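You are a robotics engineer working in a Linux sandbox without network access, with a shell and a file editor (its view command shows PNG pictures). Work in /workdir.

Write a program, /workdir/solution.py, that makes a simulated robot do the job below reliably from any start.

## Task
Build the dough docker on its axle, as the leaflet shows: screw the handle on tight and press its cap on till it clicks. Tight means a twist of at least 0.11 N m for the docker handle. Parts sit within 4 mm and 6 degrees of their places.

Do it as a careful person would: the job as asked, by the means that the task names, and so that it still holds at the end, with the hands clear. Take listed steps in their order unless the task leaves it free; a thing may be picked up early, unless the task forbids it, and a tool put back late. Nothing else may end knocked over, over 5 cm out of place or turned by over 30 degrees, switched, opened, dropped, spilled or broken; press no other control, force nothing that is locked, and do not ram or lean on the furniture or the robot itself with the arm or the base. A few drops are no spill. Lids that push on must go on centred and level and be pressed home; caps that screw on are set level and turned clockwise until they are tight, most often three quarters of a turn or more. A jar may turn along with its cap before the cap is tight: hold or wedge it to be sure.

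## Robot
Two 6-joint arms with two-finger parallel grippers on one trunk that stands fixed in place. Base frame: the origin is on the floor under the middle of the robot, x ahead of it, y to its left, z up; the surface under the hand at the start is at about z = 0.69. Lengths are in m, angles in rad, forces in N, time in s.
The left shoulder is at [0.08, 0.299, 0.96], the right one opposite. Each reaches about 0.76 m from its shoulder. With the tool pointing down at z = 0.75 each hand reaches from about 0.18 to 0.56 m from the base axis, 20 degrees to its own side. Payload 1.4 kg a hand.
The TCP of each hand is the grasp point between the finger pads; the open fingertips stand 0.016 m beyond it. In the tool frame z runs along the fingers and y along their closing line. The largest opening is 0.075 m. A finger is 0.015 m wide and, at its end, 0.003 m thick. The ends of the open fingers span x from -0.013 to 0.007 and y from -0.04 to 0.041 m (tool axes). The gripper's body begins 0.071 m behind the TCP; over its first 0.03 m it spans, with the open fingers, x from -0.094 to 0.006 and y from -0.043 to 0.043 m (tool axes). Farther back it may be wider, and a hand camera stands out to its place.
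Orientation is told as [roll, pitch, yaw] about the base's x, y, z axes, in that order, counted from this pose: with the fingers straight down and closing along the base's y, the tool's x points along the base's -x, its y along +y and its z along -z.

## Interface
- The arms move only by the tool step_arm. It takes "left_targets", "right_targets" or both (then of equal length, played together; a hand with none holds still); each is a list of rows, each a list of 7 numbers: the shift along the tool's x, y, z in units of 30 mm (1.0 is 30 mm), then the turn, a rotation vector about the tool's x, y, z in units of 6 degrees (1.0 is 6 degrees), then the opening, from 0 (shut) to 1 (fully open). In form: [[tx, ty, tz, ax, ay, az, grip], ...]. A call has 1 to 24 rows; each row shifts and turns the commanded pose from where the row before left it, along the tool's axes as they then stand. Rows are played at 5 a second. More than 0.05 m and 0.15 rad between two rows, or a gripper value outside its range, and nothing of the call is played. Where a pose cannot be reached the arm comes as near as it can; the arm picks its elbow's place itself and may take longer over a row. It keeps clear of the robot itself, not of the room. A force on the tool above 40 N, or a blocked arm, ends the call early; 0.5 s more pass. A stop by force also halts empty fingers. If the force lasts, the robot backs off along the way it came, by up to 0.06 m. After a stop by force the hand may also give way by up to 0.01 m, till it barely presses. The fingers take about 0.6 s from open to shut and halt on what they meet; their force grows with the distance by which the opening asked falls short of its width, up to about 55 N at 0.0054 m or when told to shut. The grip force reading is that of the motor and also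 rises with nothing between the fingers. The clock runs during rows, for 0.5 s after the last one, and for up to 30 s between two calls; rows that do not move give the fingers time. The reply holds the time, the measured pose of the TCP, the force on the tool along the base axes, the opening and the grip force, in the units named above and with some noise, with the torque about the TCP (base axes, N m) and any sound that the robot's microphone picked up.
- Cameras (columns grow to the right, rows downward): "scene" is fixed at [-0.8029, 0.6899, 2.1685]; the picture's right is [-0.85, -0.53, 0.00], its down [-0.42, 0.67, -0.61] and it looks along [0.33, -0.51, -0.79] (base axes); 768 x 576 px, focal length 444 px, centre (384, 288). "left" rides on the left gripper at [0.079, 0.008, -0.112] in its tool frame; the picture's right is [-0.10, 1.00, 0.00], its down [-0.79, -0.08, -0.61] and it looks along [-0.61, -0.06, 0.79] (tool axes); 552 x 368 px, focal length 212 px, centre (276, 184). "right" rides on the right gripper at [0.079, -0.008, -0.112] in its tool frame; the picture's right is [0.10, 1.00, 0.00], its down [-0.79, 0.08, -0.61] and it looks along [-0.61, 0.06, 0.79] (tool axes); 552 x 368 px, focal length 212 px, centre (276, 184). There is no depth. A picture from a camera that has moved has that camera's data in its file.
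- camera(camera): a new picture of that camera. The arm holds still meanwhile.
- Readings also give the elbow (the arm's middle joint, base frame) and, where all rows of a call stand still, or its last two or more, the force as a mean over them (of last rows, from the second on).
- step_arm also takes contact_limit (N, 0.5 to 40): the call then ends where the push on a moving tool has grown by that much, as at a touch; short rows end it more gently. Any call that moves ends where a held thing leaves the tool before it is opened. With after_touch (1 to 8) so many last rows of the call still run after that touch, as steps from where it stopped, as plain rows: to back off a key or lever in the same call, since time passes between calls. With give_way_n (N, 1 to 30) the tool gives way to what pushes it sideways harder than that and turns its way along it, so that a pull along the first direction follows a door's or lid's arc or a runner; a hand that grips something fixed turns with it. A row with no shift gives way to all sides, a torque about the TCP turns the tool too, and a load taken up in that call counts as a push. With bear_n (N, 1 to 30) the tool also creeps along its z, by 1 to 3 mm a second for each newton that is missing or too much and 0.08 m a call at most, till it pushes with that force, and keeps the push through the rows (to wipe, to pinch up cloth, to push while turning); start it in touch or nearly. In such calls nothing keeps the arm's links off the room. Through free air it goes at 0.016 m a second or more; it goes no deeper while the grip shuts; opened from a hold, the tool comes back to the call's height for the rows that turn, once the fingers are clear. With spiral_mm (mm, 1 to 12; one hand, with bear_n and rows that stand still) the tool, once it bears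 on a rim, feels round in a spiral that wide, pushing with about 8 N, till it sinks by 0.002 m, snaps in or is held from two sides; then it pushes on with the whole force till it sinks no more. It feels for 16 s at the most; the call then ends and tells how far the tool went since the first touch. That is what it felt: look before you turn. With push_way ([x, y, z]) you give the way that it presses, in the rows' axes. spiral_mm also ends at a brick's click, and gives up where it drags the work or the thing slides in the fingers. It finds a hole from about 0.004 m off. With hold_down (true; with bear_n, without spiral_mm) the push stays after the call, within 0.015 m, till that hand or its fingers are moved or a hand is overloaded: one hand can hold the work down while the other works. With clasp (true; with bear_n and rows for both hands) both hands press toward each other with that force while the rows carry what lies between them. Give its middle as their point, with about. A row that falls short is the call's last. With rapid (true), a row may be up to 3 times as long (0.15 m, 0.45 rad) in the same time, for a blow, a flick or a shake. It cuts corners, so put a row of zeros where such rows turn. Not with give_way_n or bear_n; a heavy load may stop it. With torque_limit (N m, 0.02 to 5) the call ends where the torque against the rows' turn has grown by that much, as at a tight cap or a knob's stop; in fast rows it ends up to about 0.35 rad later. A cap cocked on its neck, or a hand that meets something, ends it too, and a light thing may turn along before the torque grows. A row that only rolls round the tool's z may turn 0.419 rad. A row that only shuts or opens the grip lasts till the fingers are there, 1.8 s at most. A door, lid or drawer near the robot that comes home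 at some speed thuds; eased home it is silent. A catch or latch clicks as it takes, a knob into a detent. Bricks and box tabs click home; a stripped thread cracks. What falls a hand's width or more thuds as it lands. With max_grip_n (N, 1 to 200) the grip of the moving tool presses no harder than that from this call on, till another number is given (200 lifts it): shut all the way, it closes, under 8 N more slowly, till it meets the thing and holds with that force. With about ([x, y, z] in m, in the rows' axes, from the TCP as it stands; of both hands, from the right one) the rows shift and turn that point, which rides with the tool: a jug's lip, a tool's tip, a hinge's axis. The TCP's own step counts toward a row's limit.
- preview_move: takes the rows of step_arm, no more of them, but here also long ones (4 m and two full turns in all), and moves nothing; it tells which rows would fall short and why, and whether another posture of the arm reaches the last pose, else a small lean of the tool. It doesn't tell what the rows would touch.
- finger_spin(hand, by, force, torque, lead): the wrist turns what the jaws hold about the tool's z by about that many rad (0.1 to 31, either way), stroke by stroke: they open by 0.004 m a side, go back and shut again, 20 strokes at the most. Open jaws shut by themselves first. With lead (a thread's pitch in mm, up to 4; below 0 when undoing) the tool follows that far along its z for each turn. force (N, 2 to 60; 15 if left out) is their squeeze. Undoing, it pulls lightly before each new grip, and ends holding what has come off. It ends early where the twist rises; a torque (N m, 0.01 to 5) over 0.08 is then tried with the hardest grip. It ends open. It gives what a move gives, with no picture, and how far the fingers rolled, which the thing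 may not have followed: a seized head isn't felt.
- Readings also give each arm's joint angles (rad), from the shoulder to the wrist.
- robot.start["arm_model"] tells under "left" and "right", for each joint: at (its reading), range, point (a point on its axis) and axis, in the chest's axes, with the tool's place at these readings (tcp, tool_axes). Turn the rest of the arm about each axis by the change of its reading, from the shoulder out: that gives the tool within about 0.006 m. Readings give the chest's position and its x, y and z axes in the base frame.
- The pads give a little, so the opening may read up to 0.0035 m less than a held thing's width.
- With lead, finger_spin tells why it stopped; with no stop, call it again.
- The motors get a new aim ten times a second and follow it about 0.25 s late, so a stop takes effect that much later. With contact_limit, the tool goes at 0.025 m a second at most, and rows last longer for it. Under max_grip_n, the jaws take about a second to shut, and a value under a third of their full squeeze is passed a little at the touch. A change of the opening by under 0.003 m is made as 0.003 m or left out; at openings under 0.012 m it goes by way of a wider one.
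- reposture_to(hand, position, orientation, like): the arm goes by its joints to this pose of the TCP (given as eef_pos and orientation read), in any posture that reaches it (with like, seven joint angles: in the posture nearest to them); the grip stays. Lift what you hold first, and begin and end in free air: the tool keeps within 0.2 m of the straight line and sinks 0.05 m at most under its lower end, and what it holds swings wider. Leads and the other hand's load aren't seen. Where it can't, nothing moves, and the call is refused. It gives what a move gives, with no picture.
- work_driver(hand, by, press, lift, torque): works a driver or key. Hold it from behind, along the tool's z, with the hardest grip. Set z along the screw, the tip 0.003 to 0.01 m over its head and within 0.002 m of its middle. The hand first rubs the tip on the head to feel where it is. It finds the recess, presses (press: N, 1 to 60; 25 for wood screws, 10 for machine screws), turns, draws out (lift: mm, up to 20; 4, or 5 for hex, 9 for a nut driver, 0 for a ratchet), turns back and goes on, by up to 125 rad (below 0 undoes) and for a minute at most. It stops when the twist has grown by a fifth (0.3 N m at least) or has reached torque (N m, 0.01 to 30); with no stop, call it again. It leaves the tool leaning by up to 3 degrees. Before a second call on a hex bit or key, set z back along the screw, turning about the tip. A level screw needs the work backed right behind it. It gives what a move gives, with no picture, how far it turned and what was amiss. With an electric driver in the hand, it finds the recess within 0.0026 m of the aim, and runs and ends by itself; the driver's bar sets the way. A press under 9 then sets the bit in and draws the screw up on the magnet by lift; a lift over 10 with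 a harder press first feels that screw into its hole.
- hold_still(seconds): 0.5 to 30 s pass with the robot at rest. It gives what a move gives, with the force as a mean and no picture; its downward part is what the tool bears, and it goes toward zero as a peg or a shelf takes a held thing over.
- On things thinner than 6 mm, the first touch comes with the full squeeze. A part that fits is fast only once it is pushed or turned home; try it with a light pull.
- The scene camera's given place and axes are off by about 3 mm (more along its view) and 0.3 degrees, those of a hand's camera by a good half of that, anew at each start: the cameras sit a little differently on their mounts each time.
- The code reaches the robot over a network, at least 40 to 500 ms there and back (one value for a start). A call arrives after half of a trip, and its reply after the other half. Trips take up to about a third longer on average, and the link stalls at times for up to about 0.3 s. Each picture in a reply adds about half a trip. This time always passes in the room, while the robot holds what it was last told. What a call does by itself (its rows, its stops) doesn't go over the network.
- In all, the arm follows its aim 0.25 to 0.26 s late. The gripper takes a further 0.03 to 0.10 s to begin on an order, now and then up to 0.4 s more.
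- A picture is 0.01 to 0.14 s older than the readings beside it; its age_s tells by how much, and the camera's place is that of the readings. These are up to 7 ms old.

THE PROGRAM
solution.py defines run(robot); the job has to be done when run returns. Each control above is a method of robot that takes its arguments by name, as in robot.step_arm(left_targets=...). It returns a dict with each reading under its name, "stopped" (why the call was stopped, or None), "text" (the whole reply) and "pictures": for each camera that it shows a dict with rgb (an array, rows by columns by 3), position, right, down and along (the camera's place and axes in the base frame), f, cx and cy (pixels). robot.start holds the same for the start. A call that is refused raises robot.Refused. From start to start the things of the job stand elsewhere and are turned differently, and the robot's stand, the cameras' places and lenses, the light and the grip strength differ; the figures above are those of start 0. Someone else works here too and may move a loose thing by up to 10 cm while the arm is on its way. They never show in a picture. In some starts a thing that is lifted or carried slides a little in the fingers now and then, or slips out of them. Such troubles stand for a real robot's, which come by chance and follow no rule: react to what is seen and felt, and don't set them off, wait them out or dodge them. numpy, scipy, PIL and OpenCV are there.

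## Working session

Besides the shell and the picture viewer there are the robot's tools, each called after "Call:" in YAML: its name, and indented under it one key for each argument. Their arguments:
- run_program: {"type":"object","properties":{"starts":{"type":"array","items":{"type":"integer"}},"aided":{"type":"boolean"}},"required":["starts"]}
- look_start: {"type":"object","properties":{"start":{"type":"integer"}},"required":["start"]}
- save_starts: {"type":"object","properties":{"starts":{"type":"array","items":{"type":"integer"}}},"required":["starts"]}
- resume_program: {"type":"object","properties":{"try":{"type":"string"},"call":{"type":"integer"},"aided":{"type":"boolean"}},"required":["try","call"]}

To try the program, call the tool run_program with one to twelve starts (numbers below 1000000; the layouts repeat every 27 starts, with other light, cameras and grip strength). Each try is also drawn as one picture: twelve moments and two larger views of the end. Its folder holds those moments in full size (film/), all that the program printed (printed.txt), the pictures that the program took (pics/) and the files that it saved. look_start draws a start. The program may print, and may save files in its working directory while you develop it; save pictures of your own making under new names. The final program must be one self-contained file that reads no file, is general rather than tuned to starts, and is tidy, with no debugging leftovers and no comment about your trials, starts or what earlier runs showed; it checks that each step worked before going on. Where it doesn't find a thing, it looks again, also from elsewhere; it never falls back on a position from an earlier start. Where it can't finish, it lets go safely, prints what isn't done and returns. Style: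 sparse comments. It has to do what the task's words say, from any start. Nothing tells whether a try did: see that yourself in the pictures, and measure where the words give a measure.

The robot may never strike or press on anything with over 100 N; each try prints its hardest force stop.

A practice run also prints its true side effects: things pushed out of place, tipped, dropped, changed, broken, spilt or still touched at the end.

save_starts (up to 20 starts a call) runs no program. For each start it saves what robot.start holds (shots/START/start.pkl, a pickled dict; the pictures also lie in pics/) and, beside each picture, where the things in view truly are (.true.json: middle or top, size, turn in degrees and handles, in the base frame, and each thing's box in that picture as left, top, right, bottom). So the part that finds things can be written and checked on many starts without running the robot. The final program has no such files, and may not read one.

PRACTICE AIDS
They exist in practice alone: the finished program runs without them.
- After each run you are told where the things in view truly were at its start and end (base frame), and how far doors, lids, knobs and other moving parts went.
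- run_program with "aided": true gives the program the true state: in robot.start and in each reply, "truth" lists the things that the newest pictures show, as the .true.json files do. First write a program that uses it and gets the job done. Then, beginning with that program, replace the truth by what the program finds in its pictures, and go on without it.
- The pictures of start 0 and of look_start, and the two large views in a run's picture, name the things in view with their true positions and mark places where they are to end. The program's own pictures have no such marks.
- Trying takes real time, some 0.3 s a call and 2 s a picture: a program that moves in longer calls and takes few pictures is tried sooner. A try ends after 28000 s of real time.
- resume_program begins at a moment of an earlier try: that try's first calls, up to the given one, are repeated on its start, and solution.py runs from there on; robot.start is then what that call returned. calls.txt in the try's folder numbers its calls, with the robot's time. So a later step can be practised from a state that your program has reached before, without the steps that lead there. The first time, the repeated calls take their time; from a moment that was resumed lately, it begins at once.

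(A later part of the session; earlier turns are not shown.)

View /workdir/runs/048_start2019/film.png

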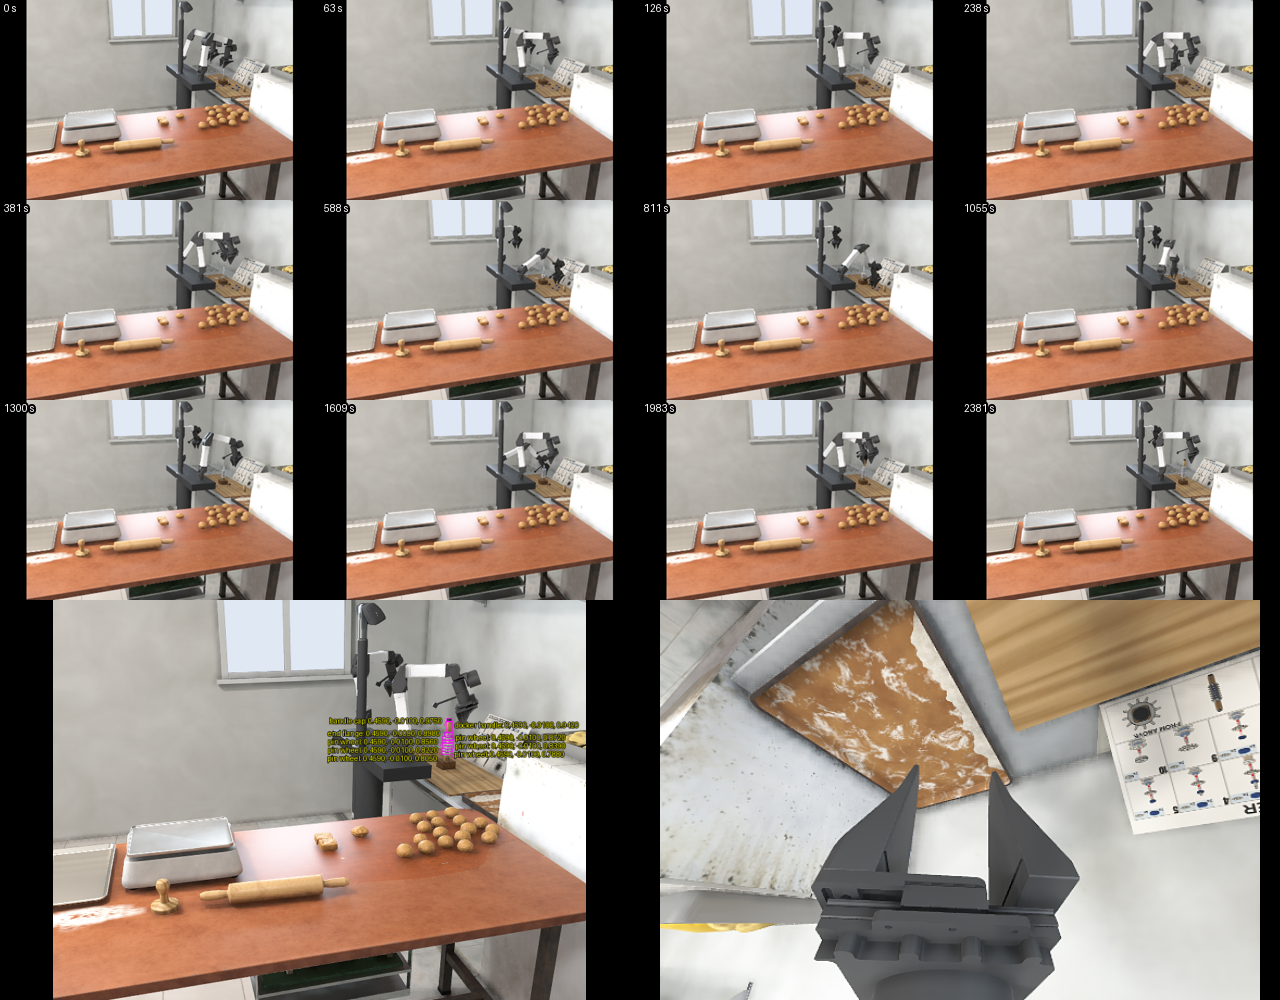

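Call:
run_program:
  starts: [2023,2024,2025,2026,2027,2028,2029,2030]

```text
start 2023: the program ran to its end; ended at 2011 s after 921 calls; force stops 0; side effects: none; picture: runs/049_start2023/film.png
truly, at the start (base frame, m): end flange middle [0.304, 0.175, 0.706], turned -90.0 degrees; pin wheel middle [0.486, 0.256, 0.706], turned 115.0 degrees; spacer ring middle [0.519, 0.03, 0.706], turned -56.0 degrees; pin wheel middle [0.529, 0.355, 0.706], turned -39.0 degrees; spacer ring middle [0.509, -0.04, 0.706], turned -22.0 degrees; pin wheel middle [0.562, 0.459, 0.706], turned -56.0 degrees; spacer ring middle [0.524, -0.11, 0.706], turned 12.0 degrees; pin wheel middle [0.298, 0.412, 0.706], turned -109.0 degrees; spacer ring middle [0.446, 0.06, 0.706], turned 1.0 degrees; pin wheel middle [0.389, 0.324, 0.706], turned -15.0 degrees; spacer ring middle [0.429, -0.05, 0.706], turned 80.0 degrees; pin wheel middle [0.458, 0.545, 0.706], turned 148.0 degrees; spacer ring middle [0.444, -0.12, 0.706], turned 114.0 degrees; pin wheel middle [0.382, 0.228, 0.706], turned -148.0 degrees; end flange middle [0.304, 0.095, 0.706], turned 148.0 degrees; docker handle middle [0.484, -0.185, 0.737], turned -90.0 degrees
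truly, at the end (base frame, m): end flange middle [0.409, 0.14, 0.898], turned -86.0 degrees; pin wheel middle [0.409, 0.139, 0.805], turned 86.0 degrees; pin wheel middle [0.409, 0.14, 0.839], turned -88.0 degrees; pin wheel middle [0.409, 0.14, 0.856], turned -121.0 degrees; pin wheel middle [0.409, 0.14, 0.889], turned -118.0 degrees; pin wheel middle [0.409, 0.14, 0.822], turned -62.0 degrees; pin wheel middle [0.409, 0.14, 0.872], turned 67.0 degrees; pin wheel middle [0.409, 0.139, 0.788], turned -131.0 degrees; end flange middle [0.409, 0.14, 0.779], turned -180.0 degrees; docker handle middle [0.409, 0.14, 0.942], turned 18.0 degrees; handle cap middle [0.409, 0.14, 0.975], turned 51.0 degrees; docker axle middle [0.409, 0.14, 0.81], turned -90.0 degrees; floured tray middle [0.504, -0.517, 0.707], turned -89.0 degrees; long wooden board middle [0.409, 0.14, 0.718], turned -90.0 degrees
The docker is built.

start 2024: the program ran to its end; ended at 1941 s after 863 calls; force stops 0; side effects: none; picture: runs/049_start2024/film.png
truly, at the start (base frame, m): end flange middle [0.354, 0.175, 0.706], turned -90.0 degrees; pin wheel middle [0.48, 0.265, 0.706], turned 8.0 degrees; spacer ring middle [0.569, 0.03, 0.706], turned -56.0 degrees; pin wheel middle [0.34, 0.251, 0.706], turned -40.0 degrees; spacer ring middle [0.559, -0.04, 0.706], turned -22.0 degrees; pin wheel middle [0.591, 0.225, 0.706], turned 94.0 degrees; spacer ring middle [0.574, -0.11, 0.706], turned 12.0 degrees; pin wheel middle [0.521, 0.55, 0.706], turned 168.0 degrees; spacer ring middle [0.512, 0.128, 0.706], turned -82.0 degrees; pin wheel middle [0.507, 0.36, 0.706], turned 129.0 degrees; spacer ring middle [0.479, -0.05, 0.706], turned 80.0 degrees; pin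 wheel middle [0.632, 0.515, 0.706], turned -178.0 degrees; spacer ring middle [0.494, -0.12, 0.706], turned 114.0 degrees; pin wheel middle [0.373, 0.425, 0.706], turned -53.0 degrees; end flange middle [0.354, 0.095, 0.706], turned 148.0 degrees; docker handle middle [0.534, -0.185, 0.737], turned -90.0 degrees
truly, at the end (base frame, m): end flange middle [0.459, 0.14, 0.779], turned -113.0 degrees; pin wheel middle [0.459, 0.14, 0.805], turned 5.0 degrees; pin wheel middle [0.459, 0.14, 0.822], turned -124.0 degrees; pin wheel middle [0.459, 0.14, 0.788], turned 67.0 degrees; pin wheel middle [0.458, 0.14, 0.889], turned 88.0 degrees; pin wheel middle [0.459, 0.14, 0.839], turned 87.0 degrees; pin wheel middle [0.458, 0.14, 0.872], turned 118.0 degrees; pin wheel middle [0.459, 0.14, 0.856], turned -121.0 degrees; end flange middle [0.458, 0.14, 0.898], turned 137.0 degrees; docker handle middle [0.459, 0.14, 0.942], turned 23.0 degrees; handle cap middle [0.459, 0.14, 0.975], turned -1.0 degrees; docker axle middle [0.459, 0.14, 0.81], turned -90.0 degrees; floured tray middle [0.553, -0.503, 0.707], turned -88.0 degrees
The docker is built.

start 2025: the program ran to its end; ended at 1676 s after 816 calls; force stops 0; side effects: none; picture: runs/049_start2025/film.png
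truly, at the start (base frame, m): end flange middle [0.304, 0.175, 0.706], turned -90.0 degrees; pin wheel middle [0.328, 0.259, 0.706], turned 154.0 degrees; spacer ring middle [0.519, 0.03, 0.706], turned -56.0 degrees; pin wheel middle [0.384, 0.538, 0.706], turned -97.0 degrees; spacer ring middle [0.509, -0.04, 0.706], turned -22.0 degrees; pin wheel middle [0.508, 0.52, 0.706], turned 39.0 degrees; spacer ring middle [0.524, -0.11, 0.706], turned 12.0 degrees; pin wheel middle [0.597, 0.481, 0.706], turned 92.0 degrees; spacer ring middle [0.471, 0.04, 0.706], turned 120.0 degrees; pin wheel middle [0.434, 0.365, 0.706], turned 63.0 degrees; spacer ring middle [0.429, -0.05, 0.706], turned 80.0 degrees; pin wheel middle [0.31, 0.457, 0.706], turned -11.0 degrees; spacer ring middle [0.444, -0.12, 0.706], turned 114.0 degrees; pin wheel middle [0.288, 0.346, 0.706], turned -82.0 degrees; end flange middle [0.304, 0.095, 0.706], turned 148.0 degrees; docker handle middle [0.484, -0.185, 0.737], turned -90.0 degrees
truly, at the end (base frame, m): end flange middle [0.409, 0.14, 0.898], turned -83.0 degrees; pin wheel middle [0.409, 0.14, 0.788], turned 118.0 degrees; pin wheel middle [0.409, 0.139, 0.856], turned 179.0 degrees; pin wheel middle [0.409, 0.14, 0.839], turned -30.0 degrees; pin wheel middle [0.409, 0.139, 0.822], turned 28.0 degrees; pin wheel middle [0.409, 0.14, 0.805], turned -2.0 degrees; pin wheel middle [0.409, 0.14, 0.872], turned -123.0 degrees; pin wheel middle [0.409, 0.14, 0.889], turned -152.0 degrees; end flange middle [0.408, 0.14, 0.779], turned 139.0 degrees; docker handle middle [0.409, 0.14, 0.942], turned 20.0 degrees; handle cap middle [0.409, 0.14, 0.975], turned -109.0 degrees; floured tray middle [0.505, -0.525, 0.707], turned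 -92.0 degrees; docker axle middle [0.409, 0.14, 0.81], turned -90.0 degrees
The docker is built.

start 2026: the program ran to its end; ended at 2329 s after 1012 calls; force stops 0; side effects: none; picture: runs/049_start2026/film.png
truly, at the start (base frame, m): end flange middle [0.354, 0.075, 0.706], turned -90.0 degrees; pin wheel middle [0.586, 0.107, 0.706], turned 91.0 degrees; spacer ring middle [0.569, -0.07, 0.706], turned -56.0 degrees; pin wheel middle [0.604, 0.249, 0.706], turned -56.0 degrees; spacer ring middle [0.559, -0.14, 0.706], turned -22.0 degrees; pin wheel middle [0.633, 0.392, 0.706], turned 146.0 degrees; spacer ring middle [0.574, -0.21, 0.706], turned 12.0 degrees; pin wheel middle [0.386, 0.266, 0.706], turned -9.0 degrees; spacer ring middle [0.435, -0.097, 0.706], turned -18.0 degrees; pin wheel middle [0.484, 0.265, 0.706], turned 63.0 degrees; spacer ring middle [0.479, -0.15, 0.706], turned 80.0 degrees; pin wheel middle [0.421, 0.38, 0.706], turned -168.0 degrees; spacer ring middle [0.494, -0.22, 0.706], turned 114.0 degrees; pin wheel middle [0.433, 0.144, 0.706], turned 132.0 degrees; end flange middle [0.354, -0.005, 0.706], turned 148.0 degrees; docker handle middle [0.534, -0.285, 0.737], turned -90.0 degrees
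truly, at the end (base frame, m): pin wheel middle [0.459, 0.04, 0.805], turned 60.0 degrees; pin wheel middle [0.459, 0.04, 0.856], turned -82.0 degrees; pin wheel middle [0.459, 0.04, 0.889], turned 103.0 degrees; pin wheel middle [0.459, 0.04, 0.839], turned -59.0 degrees; pin wheel middle [0.459, 0.04, 0.822], turned 31.0 degrees; pin wheel middle [0.459, 0.04, 0.872], turned 154.0 degrees; end flange middle [0.459, 0.04, 0.898], turned 152.0 degrees; docker handle middle [0.459, 0.04, 0.942], turned 12.0 degrees; handle cap middle [0.459, 0.04, 0.975], turned 106.0 degrees
The docker is built.

start 2027: the program ran to its end; ended at 1893 s after 915 calls; force stops 0; side effects: none; picture: runs/049_start2027/film.png
truly, at the start (base frame, m): end flange middle [0.354, 0.075, 0.706], turned -90.0 degrees; pin wheel middle [0.399, 0.238, 0.706], turned -7.0 degrees; spacer ring middle [0.569, -0.07, 0.706], turned -56.0 degrees; pin wheel middle [0.572, 0.115, 0.706], turned -24.0 degrees; spacer ring middle [0.559, -0.14, 0.706], turned -22.0 degrees; pin wheel middle [0.376, 0.319, 0.706], turned -63.0 degrees; spacer ring middle [0.574, -0.21, 0.706], turned 12.0 degrees; pin wheel middle [0.552, 0.406, 0.706], turned -74.0 degrees; spacer ring middle [0.516, -0.061, 0.706], turned 167.0 degrees; pin wheel middle [0.484, 0.265, 0.706], turned 63.0 degrees; spacer ring middle [0.479, -0.15, 0.706], turned 80.0 degrees; pin wheel middle [0.449, 0.423, 0.706], turned 23.0 degrees; spacer ring middle [0.494, -0.22, 0.706], turned 114.0 degrees; pin wheel middle [0.283, 0.163, 0.706], turned -143.0 degrees; end flange middle [0.354, -0.005, 0.706], turned 148.0 degrees; docker handle middle [0.534, -0.285, 0.737], turned -90.0 degrees
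truly, at the end (base frame, m): pin wheel middle [0.459, 0.041, 0.805], turned -31.0 degrees; pin wheel middle [0.459, 0.04, 0.788], turned -64.0 degrees; pin wheel middle [0.459, 0.041, 0.856], turned -123.0 degrees; pin wheel middle [0.459, 0.041, 0.872], turned -124.0 degrees; pin wheel middle [0.459, 0.041, 0.822], turned 9.0 degrees; pin wheel middle [0.459, 0.041, 0.889], turned -32.0 degrees; pin wheel middle [0.459, 0.041, 0.839], turned 176.0 degrees; end flange middle [0.459, 0.041, 0.898], turned 147.0 degrees; docker handle middle [0.459, 0.04, 0.942], turned 14.0 degrees; handle cap middle [0.459, 0.04, 0.975], turned -174.0 degrees
The docker is built.

start 2028: the program ran to its end; ended at 1807 s after 852 calls; force stops 0; side effects: none; picture: runs/049_start2028/film.png
truly, at the start (base frame, m): end flange middle [0.354, 0.175, 0.706], turned -90.0 degrees; pin wheel middle [0.594, 0.201, 0.706], turned 29.0 degrees; spacer ring middle [0.569, 0.03, 0.706], turned -56.0 degrees; pin wheel middle [0.621, 0.337, 0.706], turned -3.0 degrees; spacer ring middle [0.559, -0.04, 0.706], turned -22.0 degrees; pin wheel middle [0.473, 0.51, 0.706], turned -71.0 degrees; spacer ring middle [0.574, -0.11, 0.706], turned 12.0 degrees; pin wheel middle [0.501, 0.248, 0.706], turned 39.0 degrees; spacer ring middle [0.493, 0.062, 0.706], turned 125.0 degrees; pin wheel middle [0.484, 0.365, 0.706], turned 63.0 degrees; spacer ring middle [0.479, -0.05, 0.706], turned 80.0 degrees; pin wheel middle [0.348, 0.414, 0.706], turned 39.0 degrees; spacer ring middle [0.494, -0.12, 0.706], turned 114.0 degrees; pin wheel middle [0.383, 0.321, 0.706], turned -69.0 degrees; end flange middle [0.354, 0.095, 0.706], turned 148.0 degrees; docker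 handle middle [0.534, -0.185, 0.737], turned -90.0 degrees
truly, at the end (base frame, m): end flange middle [0.458, 0.14, 0.779], turned -117.0 degrees; pin wheel middle [0.459, 0.14, 0.805], turned -2.0 degrees; pin wheel middle [0.459, 0.14, 0.856], turned -62.0 degrees; pin wheel middle [0.459, 0.14, 0.889], turned 177.0 degrees; pin wheel middle [0.459, 0.14, 0.788], turned -2.0 degrees; pin wheel middle [0.459, 0.14, 0.839], turned -3.0 degrees; pin wheel middle [0.459, 0.14, 0.872], turned -32.0 degrees; pin wheel middle [0.459, 0.14, 0.822], turned -125.0 degrees; end flange middle [0.459, 0.14, 0.898], turned 133.0 degrees; docker handle middle [0.459, 0.14, 0.942], turned 20.0 degrees; handle cap middle [0.459, 0.14, 0.975], turned -112.0 degrees; docker axle middle [0.459, 0.14, 0.81], turned -91.0 degrees; floured tray middle [0.552, -0.524, 0.707], turned -92.0 degrees
The docker is built.

start 2029: the program ran to its end; ended at 2074 s after 835 calls; force stops 0; side effects: none; picture: runs/049_start2029/film.png
truly, at the start (base frame, m): end flange middle [0.354, 0.025, 0.706], turned -90.0 degrees; pin wheel middle [0.376, 0.34, 0.706], turned -77.0 degrees; spacer ring middle [0.569, -0.12, 0.706], turned -56.0 degrees; pin wheel middle [0.644, 0.349, 0.706], turned -43.0 degrees; spacer ring middle [0.559, -0.19, 0.706], turned -22.0 degrees; pin wheel middle [0.368, 0.256, 0.706], turned -155.0 degrees; spacer ring middle [0.574, -0.26, 0.706], turned 12.0 degrees; pin wheel middle [0.293, 0.057, 0.706], turned 93.0 degrees; spacer ring middle [0.461, -0.132, 0.706], turned 150.0 degrees; pin wheel middle [0.484, 0.215, 0.706], turned 63.0 degrees; spacer ring middle [0.479, -0.2, 0.706], turned 80.0 degrees; pin wheel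 middle [0.322, 0.154, 0.706], turned 64.0 degrees; spacer ring middle [0.494, -0.27, 0.706], turned 114.0 degrees; pin wheel middle [0.574, 0.068, 0.706], turned 17.0 degrees; end flange middle [0.354, -0.055, 0.706], turned 148.0 degrees; docker handle middle [0.534, -0.335, 0.737], turned -90.0 degrees
truly, at the end (base frame, m): end flange middle [0.459, -0.01, 0.779], turned -92.0 degrees; pin wheel middle [0.459, -0.01, 0.873], turned -119.0 degrees; spacer ring middle [0.344, -0.023, 0.706], turned -25.0 degrees; pin wheel middle [0.459, -0.01, 0.856], turned 180.0 degrees; pin wheel middle [0.459, -0.01, 0.805], turned 118.0 degrees; spacer ring middle [0.459, -0.011, 0.797], turned 145.0 degrees; pin wheel middle [0.459, -0.011, 0.839], turned 29.0 degrees; spacer ring middle [0.459, -0.01, 0.814], turned 118.0 degrees; pin wheel middle [0.46, -0.011, 0.822], turned 58.0 degrees; pin wheel middle [0.459, -0.011, 0.788], turned 1.0 degrees; end flange middle [0.354, -0.055, 0.706], turned 148.0 degrees; docker handle middle [0.534, -0.335, 0.737], turned -90.0 degrees; handle cap middle [0.377, -0.152, 0.708], turned -15.0 degrees
Stopped: the spacer is not where it was.
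Not done: thread a spacer, thread a wheel, thread a flange, set the handle on, tighten it, press the cap on.

start 2030: the program ran to its end; ended at 1814 s after 870 calls; force stops 0; side effects: none; picture: runs/049_start2030/film.png
truly, at the start (base frame, m): end flange middle [0.304, 0.175, 0.706], turned -90.0 degrees; pin wheel middle [0.564, 0.284, 0.706], turned 18.0 degrees; spacer ring middle [0.519, 0.03, 0.706], turned -56.0 degrees; pin wheel middle [0.553, 0.4, 0.706], turned -122.0 degrees; spacer ring middle [0.509, -0.04, 0.706], turned -22.0 degrees; pin wheel middle [0.406, 0.462, 0.706], turned -53.0 degrees; spacer ring middle [0.524, -0.11, 0.706], turned 12.0 degrees; pin wheel middle [0.424, 0.236, 0.706], turned 5.0 degrees; spacer ring middle [0.373, 0.028, 0.706], turned 30.0 degrees; pin wheel middle [0.356, 0.367, 0.706], turned -155.0 degrees; spacer ring middle [0.429, -0.05, 0.706], turned 80.0 degrees; pin wheel middle [0.463, 0.552, 0.706], turned -168.0 degrees; spacer ring middle [0.444, -0.12, 0.706], turned 114.0 degrees; pin wheel middle [0.316, 0.253, 0.706], turned 74.0 degrees; end flange middle [0.304, 0.095, 0.706], turned 148.0 degrees; docker handle middle [0.484, -0.185, 0.737], turned -90.0 degrees
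truly, at the end (base frame, m): pin wheel middle [0.409, 0.14, 0.822], turned -29.0 degrees; pin wheel middle [0.409, 0.14, 0.839], turned 179.0 degrees; pin wheel middle [0.409, 0.14, 0.856], turned -118.0 degrees; pin wheel middle [0.409, 0.14, 0.872], turned 153.0 degrees; pin wheel middle [0.408, 0.14, 0.889], turned 118.0 degrees; pin wheel middle [0.409, 0.14, 0.805], turned 64.0 degrees; end flange middle [0.408, 0.14, 0.898], turned 154.0 degrees; docker handle middle [0.409, 0.14, 0.942], turned 21.0 degrees; handle cap middle [0.409, 0.14, 0.975], turned 107.0 degrees; floured tray middle [0.515, -0.529, 0.707], turned -88.0 degrees
The docker is built.
```

```bash
cd /workdir; cat /tmp/t70.py; cat /tmp/t71.py; python3 /tmp/t70.py 049_start2029 | tail -90
```

```text
import sys,glob,json,re,numpy as np
run=glob.glob('/workdir/runs/'+sys.argv[1])[0]
calls=[l.split() for l in open(run+'/calls.txt')]
cams=[(int(c[0]),float(c[1])) for c in calls if c[3]=='camera']
fs=sorted(glob.glob(run+'/pics/*.json'),key=lambda f:int(f.split('/')[-1].split('_')[0]))[3:]
print(len(cams),len(fs))
last=0
for f in fs:
    j=json.load(open(f)); n=f.split('/')[-1]
    p=np.array(j['position']); R=np.array([j['right'],j['down'],j['along']]).T
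    s=1 if 'left' in n else -1
    E=np.array([[-0.10*s,1,0],[-0.79,-0.08*s,-0.61],[-0.61,-0.06*s,0.79]]).T
    T=R@E.T; tcp=p-T@[0.079,0.008*s,-0.112]
    k=int(n.split('_')[0])
    print(n[:-5],k-last,np.round(tcp,3),'yaw %.2f'%np.arctan2(-T[0,1],T[1,1]),end=' | ' if len(sys.argv)>2 else '\n'); last=k
import sys,glob,cv2,numpy as np
run=glob.glob('/workdir/runs/'+sys.argv[1])[0]; cols=int(sys.argv[3]); sc=float(sys.argv[4]); l,t,r,b=map(int,sys.argv[5].split(',')); ims=[]
ids=[]
for a in sys.argv[6:]:
    if '-' in a: x,y=map(int,a.split('-')); ids+=range(x,y+1)
    else: ids.append(int(a))
for i in ids:
    for f in glob.glob(run+'/pics/%03d_*.png'%i):
        im=np.ascontiguousarray(cv2.imread(f)[t:b,l:r][::-1,::-1]); im=cv2.resize(im,None,fx=sc,fy=sc,interpolation=cv2.INTER_CUBIC)
        cv2.putText(im,f.split('/')[-1][:-4],(3,14),0,0.5,(0,255,255),1); ims.append(im)
while len(ims)%cols: ims.append(ims[0]*0)
cv2.imwrite(sys.argv[2],np.vstack([np.hstack(ims[i:i+cols]) for i in range(0,len(ims),cols)]))
634_left 4 [0.346 0.011 0.791] yaw -1.18
636_left 2 [0.334 0.023 0.825] yaw -0.39
638_left 2 [0.341 0.031 0.826] yaw -1.19
640_left 2 [ 0.339 -0.038  0.791] yaw -0.88
642_left 2 [ 0.336 -0.037  0.758] yaw -0.87
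646_left 4 [0.342 0.007 0.789] yaw -0.88
648_left 2 [0.333 0.02  0.826] yaw -0.40
650_left 2 [0.336 0.028 0.828] yaw -1.20
654_left 4 [ 0.353 -0.035  0.791] yaw -0.27
656_left 2 [ 0.35  -0.04   0.759] yaw -0.27
660_left 4 [ 0.322 -0.003  0.79 ] yaw -0.28
662_left 2 [0.299 0.009 0.826] yaw -0.47
664_left 2 [0.306 0.018 0.826] yaw -1.28
666_left 2 [ 0.352 -0.029  0.789] yaw -0.58
668_left 2 [ 0.348 -0.03   0.753] yaw -0.57
672_left 4 [0.316 0.004 0.788] yaw -0.58
675_left 3 [0.294 0.009 0.827] yaw -0.49
677_left 2 [0.302 0.019 0.827] yaw -1.29
680_left 3 [ 0.354 -0.034  0.792] yaw -0.87
682_left 2 [ 0.353 -0.035  0.757] yaw -0.88
686_left 4 [ 0.316 -0.002  0.795] yaw -0.88
688_left 2 [0.294 0.008 0.828] yaw -0.49
690_left 2 [0.3   0.015 0.828] yaw -1.29
692_left 2 [ 0.353 -0.037  0.789] yaw -0.58
694_left 2 [ 0.351 -0.039  0.757] yaw -0.58
698_left 4 [ 0.317 -0.007  0.793] yaw -0.58
700_left 2 [0.293 0.003 0.83 ] yaw -0.50
702_left 2 [0.3   0.013 0.828] yaw -1.30
708_right 6 [ 0.347 -0.031  0.797] yaw 0.50
710_right 2 [ 0.322 -0.025  0.83 ] yaw 1.19
712_right 2 [ 0.318 -0.01   0.831] yaw 0.40
717_left 5 [ 0.343 -0.051  0.795] yaw -1.78
719_left 2 [ 0.348 -0.05   0.761] yaw -1.78
723_left 4 [ 0.346 -0.001  0.794] yaw -1.78
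726_left 3 [0.331 0.017 0.828] yaw -0.40
729_left 3 [0.338 0.027 0.828] yaw -1.20
731_left 2 [ 0.352 -0.043  0.791] yaw -1.18
733_left 2 [ 0.356 -0.044  0.76 ] yaw -1.17
737_left 4 [ 0.328 -0.004  0.795] yaw -1.17
739_left 2 [0.307 0.011 0.829] yaw -0.46
741_left 2 [0.311 0.021 0.828] yaw -1.26
743_left 2 [ 0.353 -0.034  0.791] yaw -1.47
745_left 2 [ 0.357 -0.031  0.758] yaw -1.48
749_left 4 [0.326 0.004 0.791] yaw -1.47
752_left 3 [0.301 0.012 0.827] yaw -0.47
754_left 2 [0.307 0.021 0.828] yaw -1.27
760_right 6 [ 0.345 -0.036  0.796] yaw 0.80
763_right 3 [ 0.322 -0.024  0.831] yaw 1.20
765_right 2 [ 0.319 -0.011  0.83 ] yaw 0.40
770_left 5 [ 0.325 -0.038  0.79 ] yaw -1.78
775_right 5 [ 0.324 -0.028  0.827] yaw 1.18
777_right 2 [ 0.322 -0.016  0.83 ] yaw 0.38
783_left 6 [ 0.32  -0.036  0.788] yaw -1.18
788_right 5 [ 0.324 -0.03   0.829] yaw 1.18
790_right 2 [ 0.321 -0.017  0.831] yaw 0.39
795_left 5 [ 0.319 -0.045  0.787] yaw -1.19
800_right 5 [ 0.326 -0.029  0.831] yaw 1.18
802_right 2 [ 0.322 -0.017  0.83 ] yaw 0.39
806_right 4 [ 0.324 -0.038  0.794] yaw 1.38
808_right 2 [ 0.324 -0.044  0.762] yaw 1.38
812_right 4 [ 0.36  -0.017  0.794] yaw 1.38
814_right 2 [ 0.354 -0.01   0.831] yaw 1.17
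817_right 3 [ 0.336 -0.     0.83 ] yaw 0.37
819_right 2 [ 0.355 -0.019  0.796] yaw 0.77
821_right 2 [ 0.352 -0.022  0.762] yaw 0.77
825_right 4 [ 0.305 -0.021  0.793] yaw 0.77
827_right 2 [ 0.281 -0.027  0.832] yaw 1.27
829_right 2 [ 0.277 -0.016  0.831] yaw 0.48
834_left 5 [ 0.325 -0.044  0.793] yaw -2.09
836_left 2 [ 0.329 -0.039  0.76 ] yaw -2.09
841_left 5 [ 0.366 -0.007  0.793] yaw -2.09
844_left 3 [0.348 0.007 0.825] yaw -0.37
846_left 2 [0.351 0.017 0.824] yaw -0.68
849_left 3 [ 0.357 -0.026  0.788] yaw -0.57
851_left 2 [ 0.353 -0.025  0.754] yaw -0.57
855_left 4 [0.32  0.007 0.787] yaw -0.56
858_left 3 [0.295 0.008 0.827] yaw -0.48
860_left 2 [0.302 0.016 0.826] yaw -1.29
862_left 2 [ 0.358 -0.037  0.792] yaw -0.88
864_left 2 [ 0.363 -0.044  0.759] yaw -0.88
868_left 4 [ 0.327 -0.012  0.791] yaw -0.87
874_right 6 [ 0.296 -0.003  0.831] yaw 1.28
876_right 2 [0.29  0.007 0.831] yaw 0.48
879_right 3 [ 0.315 -0.036  0.795] yaw 1.37
881_right 2 [ 0.314 -0.039  0.762] yaw 1.37
885_right 4 [ 0.348 -0.015  0.798] yaw 1.37
887_right 2 [ 0.353 -0.012  0.83 ] yaw 1.17
890_right 3 [ 0.334 -0.004  0.828] yaw 0.37
895_left 5 [ 0.323 -0.044  0.789] yaw -1.49
897_left 2 [ 0.326 -0.042  0.759] yaw -1.49
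```

```bash
cd /workdir; ls runs/049_start2029; tail -130 runs/049_start2029/calls.txt | cut -c1-200 | head -60
```

```text
calls.txt
film
film.png
pics
printed.txt
solution.py
706 1639.3 s step_arm
707 1641.7 s step_arm
708 1641.7 s camera
709 1647.8 s step_arm
710 1650.1 s step_arm
711 1656.0 s step_arm
712 1658.5 s step_arm
713 1658.6 s camera
714 1665.3 s step_arm
715 1665.4 s camera
716 1679.1 s step_arm
717 1681.6 s step_arm
718 1687.1 s step_arm
719 1689.8 s step_arm
720 1689.9 s camera
721 1695.8 s step_arm
722 1698.7 s step_arm
723 1704.5 s step_arm
724 1707.0 s step_arm
725 1707.1 s camera
726 1713.7 s step_arm
727 1713.8 s camera
728 1726.8 s step_arm
729 1728.8 s step_arm
730 1734.2 s step_arm
731 1737.6 s step_arm
732 1737.7 s camera
733 1743.5 s step_arm
734 1746.7 s step_arm
735 1752.5 s step_arm
736 1755.1 s step_arm
737 1755.2 s camera
738 1761.9 s step_arm
739 1762.0 s camera
740 1775.1 s step_arm
741 1776.1 s step_arm
742 1776.1 s camera
743 1779.6 s step_arm
744 1779.6 s camera
745 1782.7 s step_arm
746 1786.7 s step_arm
747 1789.7 s step_arm
748 1789.8 s camera
749 1796.0 s step_arm
750 1796.1 s camera
751 1803.5 s step_arm
752 1804.3 s step_arm
753 1804.4 s camera
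754 1816.2 s step_arm
755 1816.3 s camera
756 1820.2 s step_arm
757 1820.2 s camera
758 1824.0 s step_arm
759 1828.0 s step_arm
760 1831.0 s step_arm
761 1831.1 s camera
762 1835.2 s step_arm
763 1835.3 s camera
764 1842.0 s step_arm
765 1842.1 s camera
```

```bash
cd /workdir; python3 /tmp/t70.py 049_start2029 | head -190 | tail -85
```

```text
537_right 3 [0.342 0.031 0.776] yaw 0.86
545_right 8 [0.339 0.025 0.78 ] yaw 0.86
550_left 5 [0.341 0.024 0.773] yaw -0.81
558_left 8 [0.346 0.029 0.718] yaw -0.80
561_left 3 [0.346 0.028 0.774] yaw -0.80
564_left 3 [ 0.458 -0.004  0.966] yaw -0.81
566_left 2 [ 0.46  -0.008  0.942] yaw -0.82
573_left 7 [0.428 0.027 0.896] yaw -0.81
576_left 3 [0.375 0.339 0.772] yaw -0.06
583_left 7 [0.378 0.34  0.731] yaw -0.06
595_left 12 [0.372 0.341 0.72 ] yaw -0.05
598_left 3 [0.374 0.339 0.776] yaw -0.06
602_left 4 [ 0.462 -0.008  0.97 ] yaw -0.83
604_left 2 [ 0.463 -0.007  0.946] yaw -0.82
612_left 8 [0.429 0.024 0.911] yaw -0.82
614_left 2 [ 0.341 -0.044  0.79 ] yaw -1.48
616_left 2 [ 0.341 -0.044  0.756] yaw -1.48
620_left 4 [ 0.35  -0.     0.792] yaw -1.48
623_left 3 [0.323 0.021 0.824] yaw -0.40
625_left 2 [0.343 0.023 0.827] yaw -1.20
628_left 3 [ 0.339 -0.037  0.791] yaw -1.18
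630_left 2 [ 0.34  -0.036  0.758] yaw -1.17
634_left 4 [0.346 0.011 0.791] yaw -1.18
636_left 2 [0.334 0.023 0.825] yaw -0.39
638_left 2 [0.341 0.031 0.826] yaw -1.19
640_left 2 [ 0.339 -0.038  0.791] yaw -0.88
642_left 2 [ 0.336 -0.037  0.758] yaw -0.87
646_left 4 [0.342 0.007 0.789] yaw -0.88
648_left 2 [0.333 0.02  0.826] yaw -0.40
650_left 2 [0.336 0.028 0.828] yaw -1.20
654_left 4 [ 0.353 -0.035  0.791] yaw -0.27
656_left 2 [ 0.35  -0.04   0.759] yaw -0.27
660_left 4 [ 0.322 -0.003  0.79 ] yaw -0.28
662_left 2 [0.299 0.009 0.826] yaw -0.47
664_left 2 [0.306 0.018 0.826] yaw -1.28
666_left 2 [ 0.352 -0.029  0.789] yaw -0.58
668_left 2 [ 0.348 -0.03   0.753] yaw -0.57
672_left 4 [0.316 0.004 0.788] yaw -0.58
675_left 3 [0.294 0.009 0.827] yaw -0.49
677_left 2 [0.302 0.019 0.827] yaw -1.29
680_left 3 [ 0.354 -0.034  0.792] yaw -0.87
682_left 2 [ 0.353 -0.035  0.757] yaw -0.88
686_left 4 [ 0.316 -0.002  0.795] yaw -0.88
688_left 2 [0.294 0.008 0.828] yaw -0.49
690_left 2 [0.3   0.015 0.828] yaw -1.29
692_left 2 [ 0.353 -0.037  0.789] yaw -0.58
694_left 2 [ 0.351 -0.039  0.757] yaw -0.58
698_left 4 [ 0.317 -0.007  0.793] yaw -0.58
700_left 2 [0.293 0.003 0.83 ] yaw -0.50
702_left 2 [0.3   0.013 0.828] yaw -1.30
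708_right 6 [ 0.347 -0.031  0.797] yaw 0.50
710_right 2 [ 0.322 -0.025  0.83 ] yaw 1.19
712_right 2 [ 0.318 -0.01   0.831] yaw 0.40
717_left 5 [ 0.343 -0.051  0.795] yaw -1.78
719_left 2 [ 0.348 -0.05   0.761] yaw -1.78
723_left 4 [ 0.346 -0.001  0.794] yaw -1.78
726_left 3 [0.331 0.017 0.828] yaw -0.40
729_left 3 [0.338 0.027 0.828] yaw -1.20
731_left 2 [ 0.352 -0.043  0.791] yaw -1.18
733_left 2 [ 0.356 -0.044  0.76 ] yaw -1.17
737_left 4 [ 0.328 -0.004  0.795] yaw -1.17
739_left 2 [0.307 0.011 0.829] yaw -0.46
741_left 2 [0.311 0.021 0.828] yaw -1.26
743_left 2 [ 0.353 -0.034  0.791] yaw -1.47
745_left 2 [ 0.357 -0.031  0.758] yaw -1.48
749_left 4 [0.326 0.004 0.791] yaw -1.47
752_left 3 [0.301 0.012 0.827] yaw -0.47
754_left 2 [0.307 0.021 0.828] yaw -1.27
760_right 6 [ 0.345 -0.036  0.796] yaw 0.80
763_right 3 [ 0.322 -0.024  0.831] yaw 1.20
765_right 2 [ 0.319 -0.011  0.83 ] yaw 0.40
770_left 5 [ 0.325 -0.038  0.79 ] yaw -1.78
775_right 5 [ 0.324 -0.028  0.827] yaw 1.18
777_right 2 [ 0.322 -0.016  0.83 ] yaw 0.38
783_left 6 [ 0.32  -0.036  0.788] yaw -1.18
788_right 5 [ 0.324 -0.03   0.829] yaw 1.18
790_right 2 [ 0.321 -0.017  0.831] yaw 0.39
795_left 5 [ 0.319 -0.045  0.787] yaw -1.19
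800_right 5 [ 0.326 -0.029  0.831] yaw 1.18
802_right 2 [ 0.322 -0.017  0.83 ] yaw 0.39
806_right 4 [ 0.324 -0.038  0.794] yaw 1.38
808_right 2 [ 0.324 -0.044  0.762] yaw 1.38
812_right 4 [ 0.36  -0.017  0.794] yaw 1.38
814_right 2 [ 0.354 -0.01   0.831] yaw 1.17
817_right 3 [ 0.336 -0.     0.83 ] yaw 0.37Exception ignored on flushing sys.stdout:
BrokenPipeError: [Errno 32] Broken pipe
```

```bash
cd /workdir; python3 /tmp/t71.py 049_start2029 /tmp/v156.png 3 1.0 0,0,552,300 612 614 616 620 623 625 628 630 634 708 710 770; python3 /tmp/t70.py 049_start2029 2>/dev/null | head -105 | awk '{printf "%s | ", $0} NR%3==0{print ""}'
```

```text
216 216 | 011_left 11 [0.256 0.074 1.001] yaw -1.06 | 014_left 3 [0.338 0.011 1.002] yaw -0.31 | 
018_left 4 [0.363 0.172 0.993] yaw -1.02 | 022_left 4 [0.386 0.146 0.992] yaw -0.08 | 025_left 3 [0.301 0.227 0.98 ] yaw -0.62 | 
028_left 3 [0.421 0.338 0.991] yaw 0.47 | 030_left 2 [0.314 0.395 1.001] yaw 0.32 | 036_right 6 [ 0.258 -0.076  1.001] yaw 1.04 | 
039_right 3 [ 0.336 -0.01   1.009] yaw 0.31 | 043_right 4 [ 0.365 -0.168  0.997] yaw 1.00 | 047_right 4 [ 0.387 -0.138  0.996] yaw 0.06 | 
050_right 3 [ 0.302 -0.224  0.981] yaw 0.61 | 052_right 2 [ 0.421 -0.333  0.991] yaw -0.49 | 055_right 3 [ 0.314 -0.394  1.002] yaw -0.34 | 
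060_left 5 [0.352 0.024 0.77 ] yaw -0.79 | 070_left 10 [0.355 0.025 0.718] yaw -0.78 | 073_left 3 [0.356 0.023 0.774] yaw -0.78 | 
077_left 4 [ 0.46  -0.008  0.967] yaw -0.81 | 079_left 2 [ 0.471 -0.005  0.943] yaw -0.81 | 092_left 13 [ 0.464 -0.009  0.968] yaw -0.81 | 
094_left 2 [ 0.463 -0.01   0.943] yaw -0.81 | 105_left 11 [0.43  0.021 0.889] yaw -0.82 | 107_left 2 [0.578 0.066 0.776] yaw -0.52 | 
120_left 13 [0.576 0.068 0.733] yaw -0.52 | 129_left 9 [0.573 0.067 0.721] yaw -0.52 | 132_left 3 [0.578 0.069 0.781] yaw -0.52 | 
135_left 3 [ 0.462 -0.011  0.974] yaw -0.81 | 137_left 2 [ 0.462 -0.01   0.947] yaw -0.72 | 145_left 8 [0.428 0.018 0.891] yaw -0.72 | 
148_left 3 [ 0.46  -0.13   0.774] yaw -0.69 | 159_left 11 [ 0.458 -0.131  0.719] yaw -0.70 | 162_left 3 [ 0.461 -0.131  0.776] yaw -0.69 | 
164_left 2 [ 0.459 -0.006  0.967] yaw -0.81 | 166_left 2 [ 0.458 -0.007  0.941] yaw -0.82 | 177_left 11 [0.425 0.026 0.886] yaw -0.81 | 
180_left 3 [0.296 0.058 0.774] yaw -1.29 | 188_left 8 [0.298 0.056 0.731] yaw -1.29 | 194_left 6 [0.292 0.058 0.722] yaw -1.29 | 
197_left 3 [0.295 0.058 0.778] yaw -1.29 | 201_left 4 [ 0.461 -0.008  0.969] yaw -0.83 | 203_left 2 [ 0.462 -0.01   0.947] yaw -0.83 | 
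212_left 9 [0.432 0.024 0.891] yaw -0.83 | 217_right 5 [ 0.565 -0.117  0.775] yaw 0.33 | 228_right 11 [ 0.562 -0.12   0.721] yaw 0.34 | 
231_right 3 [ 0.562 -0.12   0.775] yaw 0.35 | 236_right 5 [ 0.334 -0.014  0.83 ] yaw 1.20 | 238_right 2 [ 0.33  -0.005  0.829] yaw 0.91 | 
242_right 4 [ 0.472 -0.199  0.775] yaw 0.24 | 249_right 7 [ 0.474 -0.197  0.72 ] yaw 0.24 | 252_right 3 [ 0.475 -0.198  0.775] yaw 0.24 | 
256_right 4 [0.343 0.034 0.778] yaw 0.87 | 263_right 7 [0.338 0.029 0.778] yaw 0.86 | 269_left 6 [0.343 0.024 0.774] yaw -0.82 | 
276_left 7 [0.341 0.026 0.718] yaw -0.82 | 280_left 4 [0.341 0.026 0.776] yaw -0.82 | 283_left 3 [ 0.455 -0.008  0.965] yaw -0.83 | 
285_left 2 [ 0.457 -0.01   0.944] yaw -0.82 | 298_left 13 [0.425 0.023 0.886] yaw -0.83 | 300_left 2 [0.323 0.154 0.774] yaw -0.79 | 
308_left 8 [0.325 0.151 0.731] yaw -0.75 | 315_left 7 [0.32  0.153 0.72 ] yaw -0.75 | 318_left 3 [0.323 0.153 0.778] yaw -0.75 | 
321_left 3 [ 0.46  -0.01   0.972] yaw -0.83 | 323_left 2 [ 0.463 -0.012  0.949] yaw -0.87 | 335_left 12 [0.434 0.024 0.893] yaw -0.88 | 
340_right 5 [ 0.553 -0.185  0.775] yaw 0.22 | 349_right 9 [ 0.553 -0.188  0.721] yaw 0.23 | 352_right 3 [ 0.552 -0.187  0.778] yaw 0.23 | 
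355_right 3 [0.342 0.031 0.778] yaw 0.86 | 362_right 7 [0.34  0.026 0.779] yaw 0.85 | 368_left 6 [0.344 0.023 0.773] yaw -0.80 | 
375_left 7 [0.345 0.024 0.718] yaw -0.80 | 378_left 3 [0.346 0.025 0.774] yaw -0.80 | 382_left 4 [ 0.459 -0.009  0.965] yaw -0.81 | 
384_left 2 [ 0.462 -0.01   0.942] yaw -0.81 | 396_left 12 [0.429 0.024 0.884] yaw -0.81 | 398_left 2 [0.482 0.214 0.771] yaw -0.15 | 
407_left 9 [0.487 0.214 0.73 ] yaw -0.24 | 413_left 6 [0.481 0.215 0.72 ] yaw -0.24 | 416_left 3 [0.483 0.214 0.778] yaw -0.24 | 
419_left 3 [ 0.461 -0.01   0.968] yaw -0.80 | 421_left 2 [ 0.463 -0.009  0.946] yaw -0.80 | 429_left 8 [0.43  0.023 0.89 ] yaw -0.80 | 
433_right 4 [ 0.489 -0.268  0.772] yaw -0.56 | 439_right 6 [ 0.49  -0.266  0.72 ] yaw -0.57 | 442_right 3 [ 0.491 -0.265  0.777] yaw -0.57 | 
446_right 4 [0.343 0.031 0.778] yaw 0.85 | 453_right 7 [0.344 0.028 0.779] yaw 0.85 | 458_left 5 [0.345 0.022 0.771] yaw -0.80 | 
465_left 7 [0.347 0.024 0.718] yaw -0.80 | 469_left 4 [0.349 0.025 0.776] yaw -0.80 | 473_left 4 [ 0.46  -0.008  0.969] yaw -0.81 | 
475_left 2 [ 0.46  -0.008  0.944] yaw -0.81 | 483_left 8 [0.428 0.025 0.886] yaw -0.81 | 486_left 3 [0.368 0.256 0.773] yaw -0.39 | 
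496_left 10 [0.37  0.256 0.731] yaw -0.38 | 501_left 5 [0.366 0.257 0.72 ] yaw -0.38 | 504_left 3 [0.368 0.256 0.777] yaw -0.38 | 
507_left 3 [ 0.462 -0.008  0.97 ] yaw -0.82 | 509_left 2 [ 0.463 -0.009  0.945] yaw -0.82 | 519_left 10 [0.43  0.024 0.895] yaw -0.82 | 
524_right 5 [ 0.569 -0.26   0.774] yaw 0.40 | 531_right 7 [ 0.568 -0.262  0.72 ] yaw 0.40 | 534_right 3 [ 0.568 -0.264  0.775] yaw 0.40 | 
```

View /tmp/v156.png

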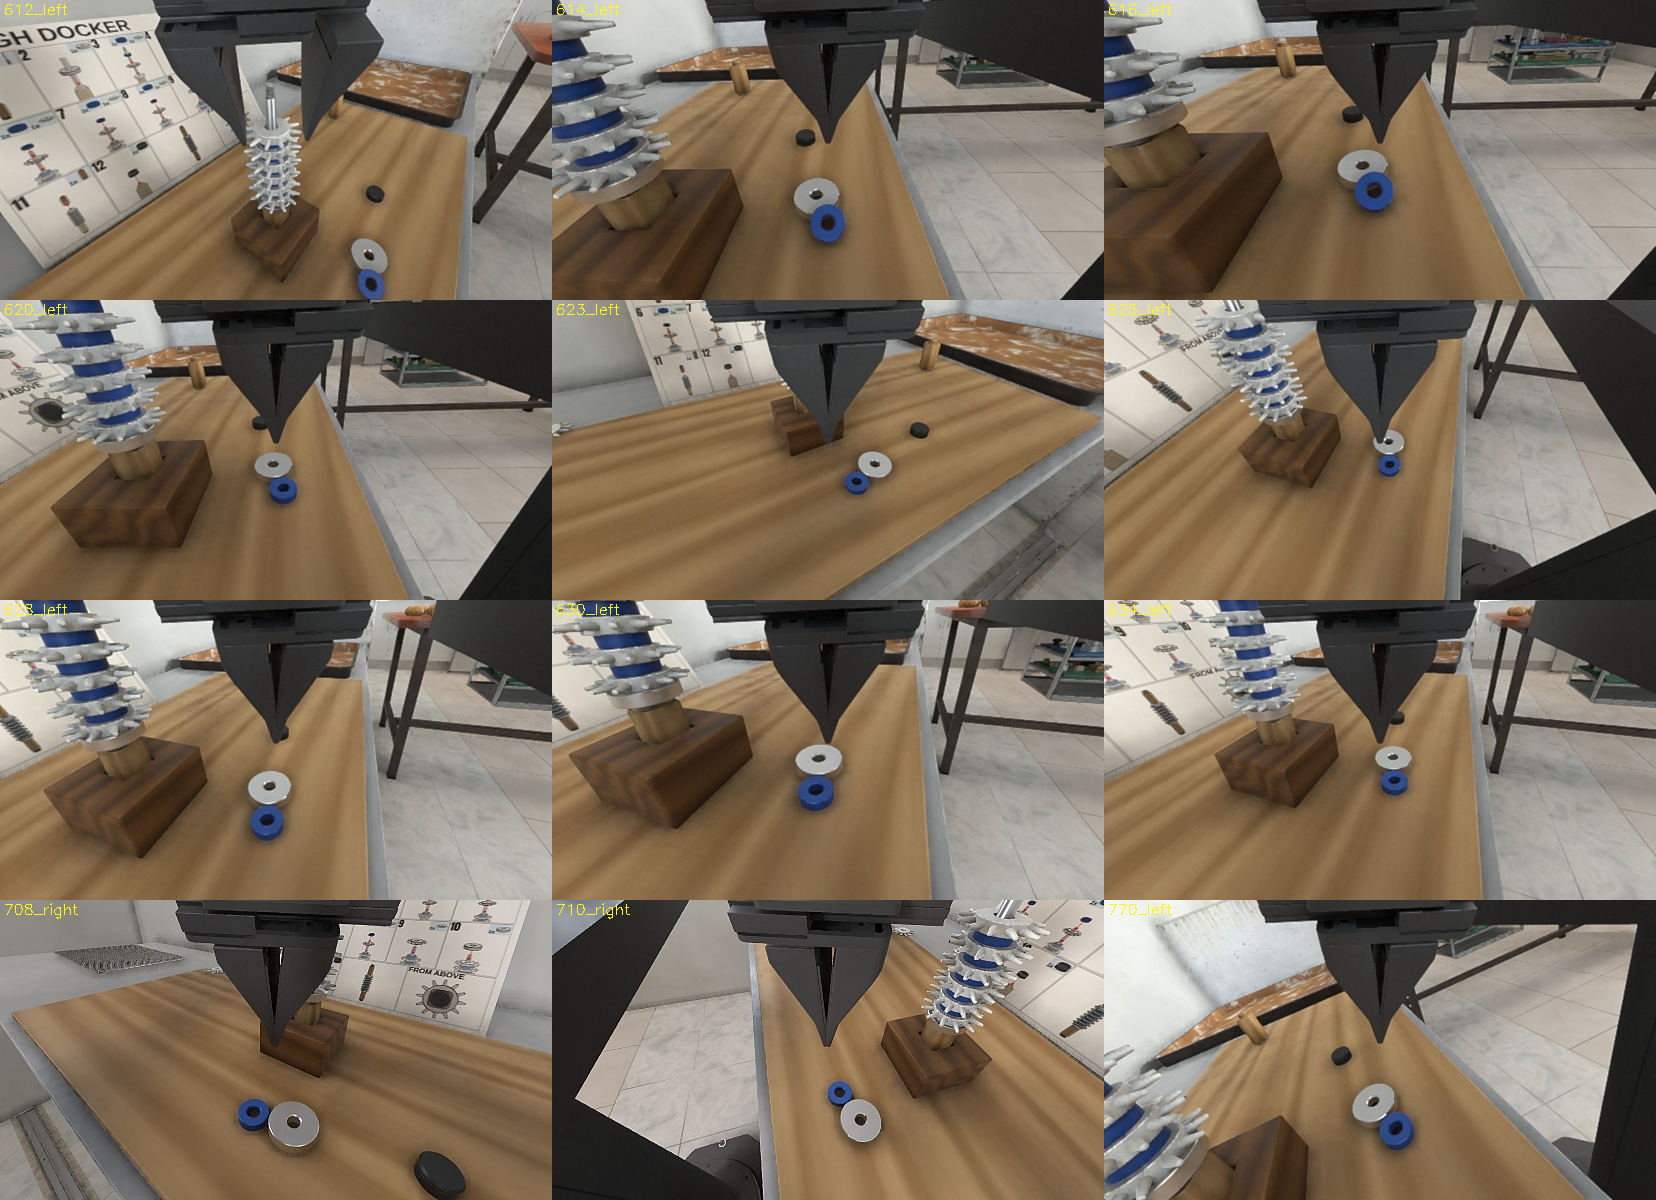

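Call:
save_starts:
  starts: [2029]

```text
shots/2029: start.pkl, pics/000_scene.true.json, pics/000_right.true.json, pics/000_left.true.json
```

```bash
cd /workdir; python3 /tmp/t71.py 049_start2029 /tmp/v157.png 3 1.0 0,0,552,300 228 231 236 238 269 368; ls shots/2029 2>/dev/null
```

```text
pics
start.pkl
```

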